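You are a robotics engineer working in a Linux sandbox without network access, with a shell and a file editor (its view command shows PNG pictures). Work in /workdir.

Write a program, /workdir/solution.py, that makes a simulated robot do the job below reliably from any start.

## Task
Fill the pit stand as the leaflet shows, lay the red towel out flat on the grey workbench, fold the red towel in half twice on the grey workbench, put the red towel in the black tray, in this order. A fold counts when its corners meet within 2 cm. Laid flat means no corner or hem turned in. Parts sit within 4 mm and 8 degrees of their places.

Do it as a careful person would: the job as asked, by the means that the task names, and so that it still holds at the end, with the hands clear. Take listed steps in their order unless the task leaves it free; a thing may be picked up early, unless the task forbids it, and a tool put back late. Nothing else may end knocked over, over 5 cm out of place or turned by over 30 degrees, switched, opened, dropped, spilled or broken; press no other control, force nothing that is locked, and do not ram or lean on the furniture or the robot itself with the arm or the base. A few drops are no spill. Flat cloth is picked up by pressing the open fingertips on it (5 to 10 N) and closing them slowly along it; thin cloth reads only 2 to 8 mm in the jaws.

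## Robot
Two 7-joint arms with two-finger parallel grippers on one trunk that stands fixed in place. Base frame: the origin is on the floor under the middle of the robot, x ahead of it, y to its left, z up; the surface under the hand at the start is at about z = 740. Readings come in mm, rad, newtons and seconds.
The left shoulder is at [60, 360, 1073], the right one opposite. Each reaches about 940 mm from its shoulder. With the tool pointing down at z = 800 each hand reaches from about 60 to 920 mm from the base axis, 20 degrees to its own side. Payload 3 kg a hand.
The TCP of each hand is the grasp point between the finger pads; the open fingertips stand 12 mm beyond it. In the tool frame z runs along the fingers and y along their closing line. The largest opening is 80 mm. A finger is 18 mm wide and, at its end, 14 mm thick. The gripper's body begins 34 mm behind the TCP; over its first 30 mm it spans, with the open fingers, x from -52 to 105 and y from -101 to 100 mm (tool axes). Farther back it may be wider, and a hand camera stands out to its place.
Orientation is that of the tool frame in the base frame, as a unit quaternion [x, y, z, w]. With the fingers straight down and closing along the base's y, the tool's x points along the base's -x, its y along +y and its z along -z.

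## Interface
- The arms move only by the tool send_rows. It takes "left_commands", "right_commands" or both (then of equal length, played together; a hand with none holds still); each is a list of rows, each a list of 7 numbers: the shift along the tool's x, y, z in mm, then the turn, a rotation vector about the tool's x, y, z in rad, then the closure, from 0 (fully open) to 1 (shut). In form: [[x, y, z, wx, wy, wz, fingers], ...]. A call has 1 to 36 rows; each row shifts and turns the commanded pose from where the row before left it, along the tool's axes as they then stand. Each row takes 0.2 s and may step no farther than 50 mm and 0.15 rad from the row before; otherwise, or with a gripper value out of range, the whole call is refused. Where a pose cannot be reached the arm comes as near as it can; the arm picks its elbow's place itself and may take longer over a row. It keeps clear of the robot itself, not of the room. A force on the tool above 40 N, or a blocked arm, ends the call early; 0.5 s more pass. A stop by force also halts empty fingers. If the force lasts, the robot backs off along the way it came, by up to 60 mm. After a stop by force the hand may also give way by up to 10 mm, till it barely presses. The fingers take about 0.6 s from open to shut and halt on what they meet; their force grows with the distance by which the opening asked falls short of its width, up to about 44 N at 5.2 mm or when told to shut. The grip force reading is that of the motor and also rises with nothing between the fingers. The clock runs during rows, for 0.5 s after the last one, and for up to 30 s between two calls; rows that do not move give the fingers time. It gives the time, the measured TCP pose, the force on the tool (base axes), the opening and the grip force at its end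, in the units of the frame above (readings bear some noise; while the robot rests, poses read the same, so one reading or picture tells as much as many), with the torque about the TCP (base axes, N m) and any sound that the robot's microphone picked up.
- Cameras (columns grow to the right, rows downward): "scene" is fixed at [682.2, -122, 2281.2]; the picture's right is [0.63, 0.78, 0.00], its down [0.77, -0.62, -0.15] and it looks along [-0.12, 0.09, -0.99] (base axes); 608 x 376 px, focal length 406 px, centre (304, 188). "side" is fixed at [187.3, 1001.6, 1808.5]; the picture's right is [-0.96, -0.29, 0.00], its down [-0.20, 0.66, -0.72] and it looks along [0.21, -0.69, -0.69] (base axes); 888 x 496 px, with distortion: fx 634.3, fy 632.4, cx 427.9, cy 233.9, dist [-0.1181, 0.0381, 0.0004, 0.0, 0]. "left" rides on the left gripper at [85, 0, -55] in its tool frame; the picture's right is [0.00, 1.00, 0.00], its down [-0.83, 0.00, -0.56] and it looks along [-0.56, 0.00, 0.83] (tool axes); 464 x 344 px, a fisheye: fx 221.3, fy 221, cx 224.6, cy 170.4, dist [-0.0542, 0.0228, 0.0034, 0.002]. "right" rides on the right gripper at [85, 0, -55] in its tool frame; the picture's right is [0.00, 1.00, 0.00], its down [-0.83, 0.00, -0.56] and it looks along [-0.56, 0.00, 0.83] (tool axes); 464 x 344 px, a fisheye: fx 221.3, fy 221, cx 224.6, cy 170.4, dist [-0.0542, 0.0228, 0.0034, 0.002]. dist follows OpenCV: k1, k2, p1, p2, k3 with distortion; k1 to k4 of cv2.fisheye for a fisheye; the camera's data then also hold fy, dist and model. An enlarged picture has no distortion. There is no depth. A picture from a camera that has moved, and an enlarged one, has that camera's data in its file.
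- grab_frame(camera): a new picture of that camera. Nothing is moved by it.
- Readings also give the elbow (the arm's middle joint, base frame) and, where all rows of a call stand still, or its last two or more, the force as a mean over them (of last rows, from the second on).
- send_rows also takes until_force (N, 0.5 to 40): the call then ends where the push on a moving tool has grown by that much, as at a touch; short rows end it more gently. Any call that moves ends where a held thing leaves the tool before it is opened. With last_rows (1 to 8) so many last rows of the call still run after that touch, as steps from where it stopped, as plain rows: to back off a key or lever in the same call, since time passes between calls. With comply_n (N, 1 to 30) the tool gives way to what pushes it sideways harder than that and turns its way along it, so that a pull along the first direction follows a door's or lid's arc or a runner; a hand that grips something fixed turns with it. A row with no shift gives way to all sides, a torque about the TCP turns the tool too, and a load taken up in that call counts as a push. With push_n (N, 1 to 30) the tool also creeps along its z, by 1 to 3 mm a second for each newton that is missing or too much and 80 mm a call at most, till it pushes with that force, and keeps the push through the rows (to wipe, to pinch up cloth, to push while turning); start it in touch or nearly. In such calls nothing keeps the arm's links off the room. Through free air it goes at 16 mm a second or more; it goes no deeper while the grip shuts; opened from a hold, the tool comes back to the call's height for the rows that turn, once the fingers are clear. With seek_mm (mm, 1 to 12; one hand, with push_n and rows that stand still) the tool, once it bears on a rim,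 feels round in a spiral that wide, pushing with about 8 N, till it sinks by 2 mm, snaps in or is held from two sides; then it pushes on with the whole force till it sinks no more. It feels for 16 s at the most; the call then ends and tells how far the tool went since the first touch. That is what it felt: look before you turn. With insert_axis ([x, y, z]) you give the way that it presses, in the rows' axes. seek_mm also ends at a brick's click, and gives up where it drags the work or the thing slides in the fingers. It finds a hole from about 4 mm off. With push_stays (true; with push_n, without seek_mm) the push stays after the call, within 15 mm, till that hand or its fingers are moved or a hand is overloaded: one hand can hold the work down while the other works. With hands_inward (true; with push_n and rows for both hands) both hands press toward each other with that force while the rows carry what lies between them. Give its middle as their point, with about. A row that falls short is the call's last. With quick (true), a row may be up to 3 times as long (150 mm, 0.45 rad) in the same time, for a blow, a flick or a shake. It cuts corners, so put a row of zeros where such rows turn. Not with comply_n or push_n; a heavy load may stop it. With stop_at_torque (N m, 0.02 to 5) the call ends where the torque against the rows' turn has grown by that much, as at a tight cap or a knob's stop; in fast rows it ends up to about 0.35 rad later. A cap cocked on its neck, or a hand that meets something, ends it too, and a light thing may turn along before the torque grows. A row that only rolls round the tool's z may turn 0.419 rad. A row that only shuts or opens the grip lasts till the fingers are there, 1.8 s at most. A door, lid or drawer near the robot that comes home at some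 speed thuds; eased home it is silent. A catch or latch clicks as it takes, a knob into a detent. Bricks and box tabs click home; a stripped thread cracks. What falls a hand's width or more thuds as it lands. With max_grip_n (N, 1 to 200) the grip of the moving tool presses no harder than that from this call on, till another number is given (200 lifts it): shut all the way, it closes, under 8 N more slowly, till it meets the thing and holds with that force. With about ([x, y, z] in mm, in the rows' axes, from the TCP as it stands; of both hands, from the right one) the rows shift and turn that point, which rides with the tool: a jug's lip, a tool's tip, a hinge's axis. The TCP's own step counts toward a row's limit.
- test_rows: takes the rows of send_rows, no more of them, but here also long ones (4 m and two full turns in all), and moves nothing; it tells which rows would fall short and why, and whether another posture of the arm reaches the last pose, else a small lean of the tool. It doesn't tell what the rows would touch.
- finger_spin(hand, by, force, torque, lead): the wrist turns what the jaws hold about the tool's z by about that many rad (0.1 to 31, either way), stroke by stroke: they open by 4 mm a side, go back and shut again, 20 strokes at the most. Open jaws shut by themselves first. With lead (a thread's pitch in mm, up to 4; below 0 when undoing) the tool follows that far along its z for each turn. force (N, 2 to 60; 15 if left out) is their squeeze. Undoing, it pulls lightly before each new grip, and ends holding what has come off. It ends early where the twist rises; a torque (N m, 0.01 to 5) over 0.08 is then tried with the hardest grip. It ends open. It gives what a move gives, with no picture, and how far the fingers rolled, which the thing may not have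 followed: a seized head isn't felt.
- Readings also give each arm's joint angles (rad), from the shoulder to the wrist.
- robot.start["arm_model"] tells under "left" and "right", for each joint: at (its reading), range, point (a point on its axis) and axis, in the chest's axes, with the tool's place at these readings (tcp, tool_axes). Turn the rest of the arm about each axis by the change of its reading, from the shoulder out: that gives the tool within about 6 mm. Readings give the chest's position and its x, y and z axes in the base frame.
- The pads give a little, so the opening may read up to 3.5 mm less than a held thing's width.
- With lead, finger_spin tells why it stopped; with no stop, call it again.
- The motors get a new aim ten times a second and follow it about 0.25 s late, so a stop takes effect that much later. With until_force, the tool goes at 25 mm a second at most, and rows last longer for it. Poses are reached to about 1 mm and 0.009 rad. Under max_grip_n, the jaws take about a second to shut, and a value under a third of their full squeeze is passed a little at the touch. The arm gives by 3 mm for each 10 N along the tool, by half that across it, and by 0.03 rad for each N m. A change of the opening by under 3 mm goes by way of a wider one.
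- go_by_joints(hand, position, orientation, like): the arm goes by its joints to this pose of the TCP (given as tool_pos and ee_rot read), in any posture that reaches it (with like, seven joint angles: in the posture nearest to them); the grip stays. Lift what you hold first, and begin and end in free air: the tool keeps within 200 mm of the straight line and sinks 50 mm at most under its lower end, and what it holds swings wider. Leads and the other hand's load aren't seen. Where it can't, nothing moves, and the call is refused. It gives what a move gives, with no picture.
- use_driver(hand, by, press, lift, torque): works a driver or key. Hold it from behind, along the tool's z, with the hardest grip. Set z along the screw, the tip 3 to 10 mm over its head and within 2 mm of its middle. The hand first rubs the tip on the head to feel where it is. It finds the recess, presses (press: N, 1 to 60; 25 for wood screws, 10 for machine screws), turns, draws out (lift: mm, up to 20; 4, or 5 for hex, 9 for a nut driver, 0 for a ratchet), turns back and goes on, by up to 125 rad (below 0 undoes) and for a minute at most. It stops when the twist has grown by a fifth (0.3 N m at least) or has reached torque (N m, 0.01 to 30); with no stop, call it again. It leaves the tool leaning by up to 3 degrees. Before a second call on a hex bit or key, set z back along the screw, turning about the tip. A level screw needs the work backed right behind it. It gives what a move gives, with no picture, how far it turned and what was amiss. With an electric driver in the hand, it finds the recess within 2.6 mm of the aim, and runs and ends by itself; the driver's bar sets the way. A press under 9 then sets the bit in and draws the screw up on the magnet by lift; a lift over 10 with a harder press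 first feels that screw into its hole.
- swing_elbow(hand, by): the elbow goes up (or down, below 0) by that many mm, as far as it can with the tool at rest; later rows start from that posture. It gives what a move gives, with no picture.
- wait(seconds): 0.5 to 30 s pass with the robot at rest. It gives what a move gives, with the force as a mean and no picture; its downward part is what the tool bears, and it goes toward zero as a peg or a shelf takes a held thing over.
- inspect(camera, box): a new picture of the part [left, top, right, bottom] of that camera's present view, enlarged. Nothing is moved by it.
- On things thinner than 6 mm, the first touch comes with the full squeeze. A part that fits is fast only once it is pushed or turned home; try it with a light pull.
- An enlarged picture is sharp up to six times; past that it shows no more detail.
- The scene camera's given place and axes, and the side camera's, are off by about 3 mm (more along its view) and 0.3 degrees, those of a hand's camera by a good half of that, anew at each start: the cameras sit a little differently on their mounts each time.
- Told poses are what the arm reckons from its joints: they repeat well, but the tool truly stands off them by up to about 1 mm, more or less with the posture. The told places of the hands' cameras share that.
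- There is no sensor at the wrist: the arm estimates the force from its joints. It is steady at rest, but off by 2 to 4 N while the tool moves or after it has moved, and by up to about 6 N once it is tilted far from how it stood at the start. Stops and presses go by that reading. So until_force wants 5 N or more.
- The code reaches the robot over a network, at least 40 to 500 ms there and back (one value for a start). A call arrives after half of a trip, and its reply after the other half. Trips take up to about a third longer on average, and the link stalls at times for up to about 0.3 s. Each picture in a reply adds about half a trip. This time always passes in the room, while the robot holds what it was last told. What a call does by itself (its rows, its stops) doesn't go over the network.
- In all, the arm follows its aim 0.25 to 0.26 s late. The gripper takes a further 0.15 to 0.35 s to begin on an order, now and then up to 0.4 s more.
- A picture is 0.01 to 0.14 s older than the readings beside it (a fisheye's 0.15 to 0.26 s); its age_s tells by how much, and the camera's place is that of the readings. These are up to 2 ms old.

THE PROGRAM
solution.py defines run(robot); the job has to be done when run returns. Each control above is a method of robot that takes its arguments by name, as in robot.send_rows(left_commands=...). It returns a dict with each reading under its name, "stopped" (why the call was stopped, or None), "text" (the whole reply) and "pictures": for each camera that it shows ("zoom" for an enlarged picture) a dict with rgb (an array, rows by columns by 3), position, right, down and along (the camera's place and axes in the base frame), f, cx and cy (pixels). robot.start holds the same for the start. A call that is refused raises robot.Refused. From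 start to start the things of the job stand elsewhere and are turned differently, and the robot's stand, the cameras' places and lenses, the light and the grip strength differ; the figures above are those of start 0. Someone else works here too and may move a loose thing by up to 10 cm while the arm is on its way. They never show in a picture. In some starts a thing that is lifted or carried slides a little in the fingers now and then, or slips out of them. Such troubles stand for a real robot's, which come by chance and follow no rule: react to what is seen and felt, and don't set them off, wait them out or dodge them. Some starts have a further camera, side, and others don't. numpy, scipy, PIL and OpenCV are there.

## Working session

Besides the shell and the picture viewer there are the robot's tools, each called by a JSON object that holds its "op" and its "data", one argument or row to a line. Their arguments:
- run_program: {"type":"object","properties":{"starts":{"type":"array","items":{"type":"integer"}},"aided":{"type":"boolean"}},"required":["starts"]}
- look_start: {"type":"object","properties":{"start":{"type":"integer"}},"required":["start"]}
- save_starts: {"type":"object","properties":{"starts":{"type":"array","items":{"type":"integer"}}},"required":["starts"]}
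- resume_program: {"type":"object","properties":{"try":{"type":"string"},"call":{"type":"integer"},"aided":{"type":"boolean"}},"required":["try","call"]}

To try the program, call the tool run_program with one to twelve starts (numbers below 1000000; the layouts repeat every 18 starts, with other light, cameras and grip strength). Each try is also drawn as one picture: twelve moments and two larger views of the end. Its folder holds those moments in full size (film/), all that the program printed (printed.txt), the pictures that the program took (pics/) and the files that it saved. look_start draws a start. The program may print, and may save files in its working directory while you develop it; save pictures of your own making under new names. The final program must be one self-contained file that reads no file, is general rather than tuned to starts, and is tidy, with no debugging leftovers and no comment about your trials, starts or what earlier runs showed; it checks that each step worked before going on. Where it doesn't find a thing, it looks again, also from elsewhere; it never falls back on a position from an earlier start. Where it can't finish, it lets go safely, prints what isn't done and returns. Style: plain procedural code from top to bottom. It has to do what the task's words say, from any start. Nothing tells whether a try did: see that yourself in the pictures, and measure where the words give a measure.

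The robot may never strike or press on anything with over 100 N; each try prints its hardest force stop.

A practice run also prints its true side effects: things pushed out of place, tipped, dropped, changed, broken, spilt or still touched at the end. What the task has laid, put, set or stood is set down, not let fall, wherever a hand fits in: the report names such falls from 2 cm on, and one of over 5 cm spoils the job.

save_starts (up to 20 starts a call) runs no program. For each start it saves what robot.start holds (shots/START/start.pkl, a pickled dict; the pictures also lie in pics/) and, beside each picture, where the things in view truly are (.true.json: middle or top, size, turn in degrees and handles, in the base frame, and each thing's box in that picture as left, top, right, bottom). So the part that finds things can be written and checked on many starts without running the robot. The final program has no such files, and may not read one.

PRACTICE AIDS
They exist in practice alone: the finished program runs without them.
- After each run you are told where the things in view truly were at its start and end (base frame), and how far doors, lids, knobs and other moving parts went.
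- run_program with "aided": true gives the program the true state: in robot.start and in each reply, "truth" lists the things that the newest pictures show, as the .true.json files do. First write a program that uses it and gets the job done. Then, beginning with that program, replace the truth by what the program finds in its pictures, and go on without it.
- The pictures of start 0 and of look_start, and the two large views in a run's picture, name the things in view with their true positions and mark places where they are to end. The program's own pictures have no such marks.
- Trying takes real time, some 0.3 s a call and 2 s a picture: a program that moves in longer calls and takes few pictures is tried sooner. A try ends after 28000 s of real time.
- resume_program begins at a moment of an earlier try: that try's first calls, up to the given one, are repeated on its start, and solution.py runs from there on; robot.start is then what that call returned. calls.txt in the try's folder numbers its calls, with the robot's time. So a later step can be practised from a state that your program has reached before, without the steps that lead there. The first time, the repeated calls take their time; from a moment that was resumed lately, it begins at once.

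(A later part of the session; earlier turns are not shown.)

```bash
cd /workdir && diff <(sed -n '/^def plan_spread/,/^def spread/p' tmp/src_031/g_towel.py) <(sed -n '/^def plan_spread/,/^def spread/p' src/g_towel.py); diff <(sed -n '/^def strokes/,/^def cheapest/p' tmp/src_031/g_towel.py) <(sed -n '/^def strokes/,/^def cheapest/p' src/g_towel.py); tmp/lg 031_start74 704 730 | cut -c1-200 | head -20
```

```text
31,433c31
< def plan_for_either_hand(options):
<     plans = [(plan[hand]['cost'], plan) for hand in HANDS for plan in [plan_strokes({hand: options})] if plan]
<     return min(plans, key=lambda entry: entry[0], default=(0, None))[1]
< 
< 
< def go_by_corner(hand, stroke, towel):
<     """Shifts the stroke to where the hand sees the corner that it is to pinch."""
<     stroke['shifted'] = corner_shift(hand, towel, stroke['corner'], np.zeros(3))
<     stroke['course'] = shift(stroke['shifted']) @ stroke['course']
< 
< 
< def go_by_goal(hand, stroke, towel):
<     """Shifts a fold's stroke to where the hand sees its goal.
< 
<     Where two layers have drawn the goal closer than usual, the fingers also hold that much more cloth.
<     """
<     expected = stroke['shifted'] - DRAWN * stroke['onward']
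<     offset = corner_shift(hand, towel, stroke['goal'], expected) - expected
<     offset += (towel['layers'] - 1) * np.clip(offset @ stroke['onward'], -8, 8) * stroke['onward']
<     stroke['course'] = shift(offset) @ stroke['course']
< 
< 
< def pinch(plan, towel, above):
<     """Pinches the towel where the planned strokes begin; the fingertips feel their way down from so far above."""
<     if 'right' not in plan:
<         park('right')
<     for hand in reversed(plan):
<         travel(hand, plan[hand]['joints'][0])
<     move({hand: [stroke['opening']] for hand, stroke in plan.items()})
<     for hand, stroke in plan.items():
<         go_by_corner(hand, stroke, towel)
<     tools = {hand: stroke['course'][0] @ shift(0, 0, -above) for hand, stroke in plan.items()}
<     move({hand: [raised(tool, 20), tool] for hand, tool in tools.items()}, pace=20.0)
<     for hand, stroke in plan.items():
<         corner_shift(hand, towel, stroke['corner'], stroke['shifted'])
<     S['strokes'] = {hand: stroke['course'][:1] for hand, stroke in plan.items()}
<     for force in (7.0, 9.0, 10.0):
<         move({hand: int(3 + 0.4 * above) * [plan[hand]['opening']] + 6 * [0.0] for hand in tools},
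<              push_n=force, max_grip_n=GENTLE_GRIP)
<         log('pinched', [(h, plan[h]['lean'], pose_of(h)[2, 3], width_of(h)) for h in tools])
<         tools = {hand: tool for hand, tool in tools.items() if width_of(hand) < 1.0}
<         if not tools:
<             return
<         move({hand: [plan[hand]['opening'], pose_of(hand) @ shift(0, 0, -6), plan[hand]['opening']] for hand in tools})
<     raise Trouble('the fingers do not catch the towel')
< 
< 
< def follow(plan, *stretch, pace=25.0):
<     """Takes the pinched towel along a stretch of the planned strokes; tells whether it is still in the fingers."""
<     S['strokes'] = {hand: stroke['course'] for hand, stroke in plan.items()}
<     move({hand: stroke['course'][slice(*stretch)] for hand, stroke in plan.items()}, pace=pace)
<     return min(map(width_of, plan)) > 1.0
< 
< 
< def release(plan, sense=1):
<     """Opens the fingers gently, tips the gathered hem over and rises."""
<     move({hand: [width_of(hand) + wider for wider in (6, 13, 20)] for hand in plan})
<     S['strokes'] = {}
<     move({hand: [shift(sense * on * stroke['onward'] + up * UP) @ pose_of(hand) for on, up in ((0, 6), (22, 12), (22, 80))]
<           for hand, stroke in plan.items()}, pace=15.0)
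< 
< 
< def set_towel_down():
<     """Takes what the fingers hold of the towel to the end of their strokes, and lets go of it there."""
<     if S['strokes']:
<         passed = max(length(place_of(course - pose_of(hand))).argmin() for hand, course in S['strokes'].items())
<         move({hand: course[passed:] for hand, course in S['strokes'].items()}, pace=20.0, may_stop=True)
<         move({hand: [20.0, 32.0] for hand in S['strokes']}, may_stop=True)
<         S['strokes'] = {}
<     for hand in HANDS:
<         rise(hand)
< 
< 
< # ---------------------------------------------------------------- folding
< 
< def arc(begin, end):
<     """The way of a hem that is folded over. It comes down at a low angle, so that the cloth stays taut."""
<     angle = np.linspace(0, np.pi, 13)[:, None]
<     left = (1 + np.cos(angle)) / 2
<     return end - left * (end - begin) + np.minimum(0.38 * np.sin(angle), 0.55 * left) * length(end - begin) * UP
< 
< 
< def plan_fold(corners, layers):
<     """The strokes that fold one layer from right to left, or two layers away from the robot; None if there are none."""
<     corners = np.roll(corners, layers - 2, 0)
<     offset = FOLD_OFFSET[layers] * unit(corners[1] - corners[0])
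<     options = {}
<     for hand, (corner, goal, beside, across) in (('left', corners[[0, 3, 1, 2]]), ('right', corners[[1, 2, 0, 3]])):
<         onward = unit(goal - corner)
<         path = arc(corner + INSET * (onward + unit(beside - corner)),
<                    goal + offset - GATHERED[layers] * onward + INSET * unit(across - goal) + (2 * LAYER * layers - 1) * UP)
<         options[hand] = strokes(path, -onward, onward, layers, 6, corner=corner, goal=goal)
<     return plan_strokes(options)
< 
< 
< def fold(towel):
<     """Folds the towel in half; on the way the hands look where the corners have to go."""
<     plan = plan_fold(quadrangle(towel), towel['layers'])
<     if not plan:
<         S['sheet'] = None
<         return lay_flat(towel)
<     pinch(plan, towel, FEEL_FROM[towel['layers']])
<     peek('pinched')
<     if not follow(plan, 1, 5):
<         follow(plan, 3, None, -1)
<         return release(plan, -1)
<     follow(plan, 5, 9)
<     S['folds'] += 1
<     S['corners laid'] = [(stroke['goal'], 0.0) for stroke in plan.values()]
<     for hand, stroke in plan.items():
<         go_by_goal(hand, stroke, towel)
<     peek('mid')
<     follow(plan, 9, None, pace=15.0)
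<     peek('end')
<     return release(plan)
< 
< 
< # ---------------------------------------------------------------- making room
< 
< def sheet_edge(sheet):
<     corners = rectangle(sheet, TOWEL_SIZE)
<     return np.linspace(corners, np.roll(corners, 1, 0), 12).reshape(-1, 3)
< 
< 
< def tray_aside(edges, clearance):
<     """How far to the right the tray has to go to clear each of the edges; infinite if the bench ends before."""
<     tray = S['poses']['tray']
<     most = carry(inverse(S['poses']['bench']), solid_of('tray', tray))[:, 1].min() + BENCH_SIZE[1] / 2 - 10
<     asides = np.arange(0, max(most, 1), 10)
<     local = (edges + asides[:, None, None, None] * (0, 1, 0) - place_of(tray)) @ tray[:3, :3]
<     enough = length(np.maximum(np.abs(local[..., :2]) - TRAY_SIZE / 2, 0)).min(-1) > clearance
<     return np.where(enough.any(0), asides[enough.argmax(0)], np.inf)
< 
< 
< def can_fold_on(sheet, aside, size):
<     """Tells whether both folds can be made on a towel of this size."""
<     tray = S['poses']['tray']
<     note('tray', 'tray', shift(0, -aside, 0) @ tray)
<     able = (plan_fold(rectangle(sheet @ shift(6, size[1] / 2 - 74, 0), (size[0], 148)), 2)
<             and plan_fold(rectangle(sheet @ shift(6, 0, 0), size), 1))
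<     note('tray', 'tray', tray)
<     return bool(able)
< 
< 
< def choose_sheet():
<     """Where the towel is to be laid flat."""
<     middle = place_of(S['poses']['bench'])
<     sheets = np.array([shift(at_height(middle + (x, y, 0), CLOTH_Z)) @ turn(UP, angle)
<                        for x in range(-250, -120, 10) for y in range(-280, -60, 10) for angle in range(-16, 17, 8)])
<     edges = np.array([sheet_edge(sheet) for sheet in sheets])
<     aside = tray_aside(edges, 40)
<     balls = np.vstack([carry(pointing_down((x, 146, 14), 90, 8), HAND_BALLS[:, :3]) for x in (-135, 122)])
<     balls = np.array([carry(sheet, balls) for sheet in sheets])
<     hand_room = np.min([(distance_to(name, balls) - np.tile(HAND_BALLS[:, 3], 2)).min(1)
<                         for name in S['obstacles'] if name != 'tray'], 0)
<     room = free_room(edges, ['tray']).min(1)
<     room_ahead = free_room(edges + (HANG - 150) * sheets[:, None, :3, 0], ['tray']).min(1)
<     cost = (length((place_of(sheets) - (530, -90, CLOTH_Z)) / 70) ** 2 + [abs(heading(sheet[:3, 0]) + 5) / 8 for sheet in sheets]
<             + 3 * gap_cost(room - 6) + np.maximum(30 - hand_room, 0) / 4 + 8 * (hand_room < 0) + np.maximum(-room_ahead, 0) / 5
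<             + 2 * (aside > 0) + aside / 60 + 50 * (room < 6))
<     likely = []
<     while len(likely) < 20 and np.isfinite(cost.min()):
<         likely.append(cost.argmin())
<         cost += 5 * (length(edges - edges[likely[-1]]).max(1) < 20)
<     for spare, best in itertools.product(((30, 12), (14, 8), (2, 2)), likely):
<         if can_fold_on(sheets[best], aside[best], TOWEL_SIZE + spare):
<             log('sheet', spare, likely.index(best), place_of(sheets[best]) - middle, round(heading(sheets[best][:3, 0])), 'aside', aside[best], 'room %.0f hand %.0f' % (room[best], hand_room[best]))
<             return sheets[best]
<     raise Trouble('there is no room to lay the towel flat')
< 
< 
< def find_tray(views):
<     """Finds the tray anew in the first of the views that shows it; tells how far it is from where it was thought to be."""
<     before = S['poses']['tray']
<     for view in views:
<         pose, share = refine(view, SHAPES['tray'], before, ON_THE_LEVEL, 5.0)
<         log('tray share', view['camera'], share, place_of(pose - before))
<         if share < 0.55:
<             pose = find_large(view, 'tray') if 'along' not in view else None
<         if pose is not None:
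<             note('tray', 'tray', pose)
<             return place_of(pose - before)
<     raise Trouble('the tray is not seen')
< 
< 
< def depth_in_tray(places):
<     """How far inside the tray's rim the places are."""
<     return (TRAY_SIZE / 2 - np.abs(carry(inverse(S['poses']['tray']), places)[..., :2])).min(-1)
< 
< 
< def look_at_tray(hand):
<     return find_tray(itertools.chain([look(hand, solid_of('tray', S['poses']['tray']))], clear_views()))
< 
< 
< def slide_tray(by, towel):
<     """Takes the tray by its rim, clear of the towel, and slides it; keeps how far it has been slid in all."""
<     tray, options = S['poses']['tray'], []
<     for quarter, half in enumerate(np.tile(TRAY_SIZE / 2, 2)):
<         side = tray @ turn(UP, 90 * quarter)
<         begin = carry(side, (half + 3.5, 0, 18))
<         dislike = 3 * abs(side[:3, 1] @ unit(by)) + max(35 - length((towel['rim'] - begin)[:, :2]).min(), 0) / 2
<         options += [dict(o, cost=o['cost'] + dislike, outward=side[:3, 0])
<                     for o in strokes([begin, begin + by], side[:3, 0], np.zeros(3), 0)]
<     plan = plan_strokes({'right': options}, ['tray'])
<     if not plan:
<         raise Trouble('the tray cannot be slid')
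<     travel('right', plan['right']['joints'][0])
<     move({'right': [26.0]})
<     offset = look_at_tray('right')
<     if length(offset) > 12 or length(joints_of('right') - plan['right']['joints'][0]) > 0.3:
<         return
<     begin, end = shift(offset) @ plan['right']['course']
<     move({'right': [raised(begin, 20)]}, pace=20.0)
<     if lower_to_touch('right', begin, 8.0) and pose_of('right')[2, 3] > begin[2, 3] + 6:
<         raise Trouble('the hand met something at the rim of the tray')
<     inward = shift(-5 * plan['right']['outward'])
<     for steps in ([8.0, 0.0, 0.0, 0.0], [inward @ end], [18.0], [inward @ raised(end, 80)]):
<         move({'right': steps}, pace=15.0, may_stop=True, max_grip_n=200.0)
<     note('tray', 'tray', shift(by) @ S['poses']['tray'])
<     S['tray slid'] = S['tray slid'] + by
<     S['tray slid'] = S['tray slid'] + look_at_tray('right')
<     log('tray slid', S['tray slid'])
< 
< 
< # ---------------------------------------------------------------- laying the towel flat
< 
< def corner_pinch(corner, toward, layers):
<     """Where to pinch a corner, and the way out across the hem that runs most nearly in that direction."""
<     hem, other = sorted(corner['hems'], key=lambda hem: -hem @ toward)
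<     inward = unit(other - (other @ hem) * hem)
<     return corner['place'] + INSET * (1 if layers else 2) * (inward + hem * (1 + max(other @ hem, 0))), -inward
< 
< 
< def drag(towel, corner, layers, path, above):
<     """Takes a corner along a path, which is reckoned from where it lies; False if no hand can."""
<     options = []
<     for toward in corner['hems']:
<         begin, outward = corner_pinch(corner, toward, layers)
<         options += strokes(begin + [np.zeros(3), *path], outward, outward, layers, corner=corner['place'])
<     plan = plan_for_either_hand(options)
<     if plan:
<         log('drag', list(plan), path[-1])
<         pinch(plan, towel, above)
<         follow(plan, 1, None)
<         release(plan)
<         S['corners laid'] = [(corner['place'] + path[-1], corner['doubt'] - 1)]
<     return bool(plan)
< 
< 
< def drag_closer(towel, corner, layers):
<     """Pulls the towel by a corner toward the near left of its place, into the left hand's reach."""
<     by = carry(S['sheet'], (-40, 110, 0)) - corner['place']
<     by = unit(by) * min(length(by), np.clip(length((corner['place'] - shoulder('left'))[:2]) - 750, 80, 260))
<     return length(by) > 50 and drag(towel, corner, layers, [45 * UP, 0.8 * by + 40 * UP, by + 3 * UP], FEEL_FROM[layers])
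< 
< 
< def lift_off_tray(towel):
<     """Lifts a towel that has come unfolded on the tray, and trails it onto its place."""
<     for corner in sorted(towel['corners'], key=lambda corner: corner['doubt'] - abs(depth_in_tray(corner['place'])) / 20):
<         by = carry(S['sheet'], (-40, 110, 0)) - corner['place']
<         if drag(towel, corner, 0, [300 * UP, 0.3 * by + 300 * UP, by + 10 * UP], 50.0):
<             return
<     raise Trouble('no hand can take the towel off the tray')
< 
< 
< def plan_spread(sheet, corners, layers):
<     """The strokes that lift the towel by two corners, let it hang and draw it down onto the bench; or None.
< 
<     They go farther than the towel is long: the drag pulls out pleats, and a hem that has turned under.
<     """
<     across = corners['left']['place'] - corners['right']['place']
<     options, span, ahead = {}, length(across) - 2 * INSET, sheet[:3, 0]
<     for hand in HANDS:
<         begin, outward = corner_pinch(corners[hand], -SIDE[hand] * across, layers)
<         slack, taut = SIDE[hand] * min(span - 20, 230) / 2, SIDE[hand] * (TOWEL_SIZE[1] / 2 - INSET - 1.5)
<         path = carry(sheet, [(HANG, slack, 330), (HANG, taut, 330), (HANG - 4, taut, 295), (HANG - 70, taut, 245),
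<                              (65, taut, 140), (-40, taut, 45), (-114, taut, 3)])
<         outward = 2 * [outward] + 7 * [np.sign(outward @ np.cross(across, UP)) * ahead]
<         options[hand] = [option for last in (0, 14) for option in strokes(
<             [begin, begin + 170 * UP, *path], outward, -ahead, layers, 2,
<             np.outer((0, 0, -22, -22, -22, -18, -10, 0, last), ahead), corner=corners[hand]['place'])]
<     return plan_strokes(options)
< 
< 
< def spread(towel, corners, layers):
<     """Spreads the towel by two corners; False if the hands can't."""
<     plan = plan_spread(S['sheet'], corners, layers)
<     if not plan:
<         return False
<     log('spread', layers)
<     pinch(plan, towel, FEEL_FROM[layers])
<     S['spreads'] += 1
<     follow(plan, 1, 3, pace=30.0)
<     if move({hand: [plan[hand]['course'][3]] for hand in HANDS}, pace=5.0, may_stop=True, until_force=7.0):
<         for hand, stroke in plan.items():
<             short = place_of(pose_of(hand) - stroke['course'][3])
<             stroke['course'] = shift(short + 2 * unit(short)) @ stroke['course']
<     follow(plan, 4, None)
<     log('pinched widths', width_of('left'), width_of('right'))
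<     release(plan)
<     S['corners laid'] = [(place_of(stroke['course'][-1]) + 25 * stroke['onward'], corners[hand]['doubt'] + 0.5)
<                          for hand, stroke in plan.items()]
<     return True
< 
< 
< def lay_flat(towel):
<     """One step toward a flat towel: makes room, pulls it within reach, or spreads it by two corners."""
<     if S['sheet'] is None:
<         S['sheet'] = choose_sheet()
<     S['folds'], S['in tray'] = None, False
<     if depth_in_tray(towel['rim']).max() > 20:
<         return lift_off_tray(towel)
<     if tray_aside(sheet_edge(S['sheet'])[None], 32)[0]:
<         aside = tray_aside(sheet_edge(S['sheet'])[None], 40)[0]
<         if np.isinf(aside):
<             S['sheet'] = None
<             raise Trouble('the tray is in the way')
<         return slide_tray(np.array([0, -aside, 0.0]), towel)
< 
<     def doubt(pair):
<         across = pair[0]['place'] - pair[1]['place']
<         return (pair[0]['doubt'] + pair[1]['doubt'] + max(length(across) - 335, 150 - length(across), 0) / 10
<                 + abs(wrap(heading(across) - 90)) / 90 + S['spreads'] * S['chance'].random())
< 
<     stacked = shortfall(towel) < 40 and towel['size'].prod() < 0.7 * TOWEL_SIZE.prod()
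<     layers = 0 if S['spreads'] and stacked else 1
<     pairs = sorted(((doubt(pair), *pair) for pair in itertools.permutations(towel['corners'], 2)
<                     if pair[0]['place'][1] > pair[1]['place'][1] - 100), key=lambda entry: entry[0])
<     log('pairs', [(round(d, 1), l['place'][:2].astype(int), r['place'][:2].astype(int)) for d, l, r in pairs[:3]])
<     while pairs:
<         likely = [entry for entry in pairs if entry[0] < pairs[0][0] + 1.5]
<         pairs = pairs[len(likely):]
<         if (any(spread(towel, {'left': left, 'right': right}, layers) for _, left, right in likely)
<                 or any(drag_closer(towel, corner, layers) for corner in likely[0][1:])):
<             return None
<     raise Trouble('no hand can get at a corner of the towel')
< 
< 
< # ---------------------------------------------------------------- putting the towel away
< 
< def put_in_tray(towel):
<     """Draws the folded towel by its closed corner over a corner of the tray.
< 
<     Its open corners trail on the bench and over the rim, which keeps them together.
<     """
<     tray = max((raised_to(S['poses']['tray'], BENCH_Z) @ turn(UP, 45 + 90 * quarter) for quarter in range(4)),
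<                key=lambda pose: pose[:3, 0] @ way(-135))
<     onward = tray[:3, 0]
<     apex = towel['rim'][np.argmax(towel['rim'] @ onward)]
<     outward = unit(apex - towel['rim'].mean(0))
<     begin = apex - 22 * outward + 6 * UP
<     stations = [(x, 0, z) for x, z in ((-175, 55), (-110, 62), (0, 50)) if x > carry(inverse(tray), begin)[0] + 20]
<     path = [begin, begin + 28 * UP, *carry(tray, stations + [(60, 0, 38), (72, 0, 24)])]
<     plan = plan_for_either_hand([option for slant in (0, 15) for option in strokes(
<         path, 2 * [outward] + (len(path) - 2) * [onward], onward, 4, slants=-slant * onward, corner=apex)])
<     hand = plan and next(iter(plan))
<     cramped = not plan or (plan[hand]['cost'] > 6 and S['tray slid'][0] < 30 and not S['in tray'])
<     if cramped:
<         return slide_tray(np.array([45.0, 0, 0]), towel) if S['tray slid'][0] < 60 else lay_flat(towel)
<     pinch(plan, towel, FEEL_FROM[4])
<     peek('held', hand)
<     S['in tray'] = True
<     follow(plan, 1, 3, pace=12.0)
<     with contextlib.suppress(Trouble):
<         close_view = look(hand, solid_of('tray', S['poses']['tray'])); tw('at rim')
<         moved = find_tray(itertools.chain([close_view], itertools.islice(charts(), len(S['fixed']))))
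<         if length(moved) > 10:
<             plan[hand]['course'] = shift(moved) @ plan[hand]['course']
<     follow(plan, 3, None, pace=12.0)
<     return release(plan)
< 
< 
< def tend_towel():
<     """Looks how far the towel has got and takes the next step; tells whether all is done."""
<     towel = see_towel(2 ** (S['folds'] or 0))
<     tw('seen'); log('size', towel['size'], 'short %.0f' % shortfall(towel))
<     with contextlib.suppress(Trouble):
<         find_tray([towel['view']])
<     if (S['folds'] or lies_flat(towel)) and not S['in tray']:
<         look_down_on(towel['pose'], towel['size']); tw('top')
<     if lies_flat(towel):
<         S.update({'folds': 0, 'spreads': 1, 'flat size': towel['size']})
<         fold(dict(towel, layers=1))
<     elif S['folds'] and lies_folded(towel, S['flat size'] / (1, 2)):
<         S['folds'] = 1
<         fold(dict(towel, layers=2))
<     elif S['folds'] != 2 or not lies_folded(towel, S['flat size'] / 2):
<         lay_flat(towel)
<     elif depth_in_tray(towel['rim']).min() < -8:
<         put_in_tray(towel)
<     elif length(S['tray slid']) > 20:
<         slide_tray(-S['tray slid'], towel)
<     else:
<         return True
<     return False
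< 
< 
< def begin_with_towel():
<     forget('towel')
<     S.update({'folds': None, 'spreads': 0, 'sheet': None, 'corners laid': [], 'strokes': {},
<               'tray slid': np.zeros(3), 'in tray': False})
< 
< 
---
> def cheapest(plans):
109 704.3 #409 TOWEL seen 0.91 top 764.0 [[566, -196, 743], [760, -276, 743], [793, 13, 746], [487, 63, 743]] [210. 271. 291. 309. 310. 435.]
109 704.3 #409 size [320.9 302.4] short 60
109 704.3 #409 tray share scene 0.6197568264553931 [-0.4 -1.1 0. ]
109 704.3 #409 pairs [((0.3), ([487, 61]), ([790, 13])), ((0.5), ([790, 13]), ([487, 61])), ((2.7), ([790, 13]), ([ 759, -276]))]
109 704.3 #409 spread 1
110 722.4 #417 corner left [0 0 0] misfit 0.002
111 722.4 #418 corner right [0 2 0] misfit 0.002
112 724.9 #420 corner left [0 0 0] misfit 0.003
113 724.9 #421 corner right [ 0 -1 0] misfit 0.003
```

```bash
cd /workdir && ./mk a_core b_cam c_fit d_scene e_stand f_cloth g_towel dev x2 && cp -r src tmp/src_033 && python3 -m pyflakes solution.py 2>/dev/null | head
```

```text
(no output)
```

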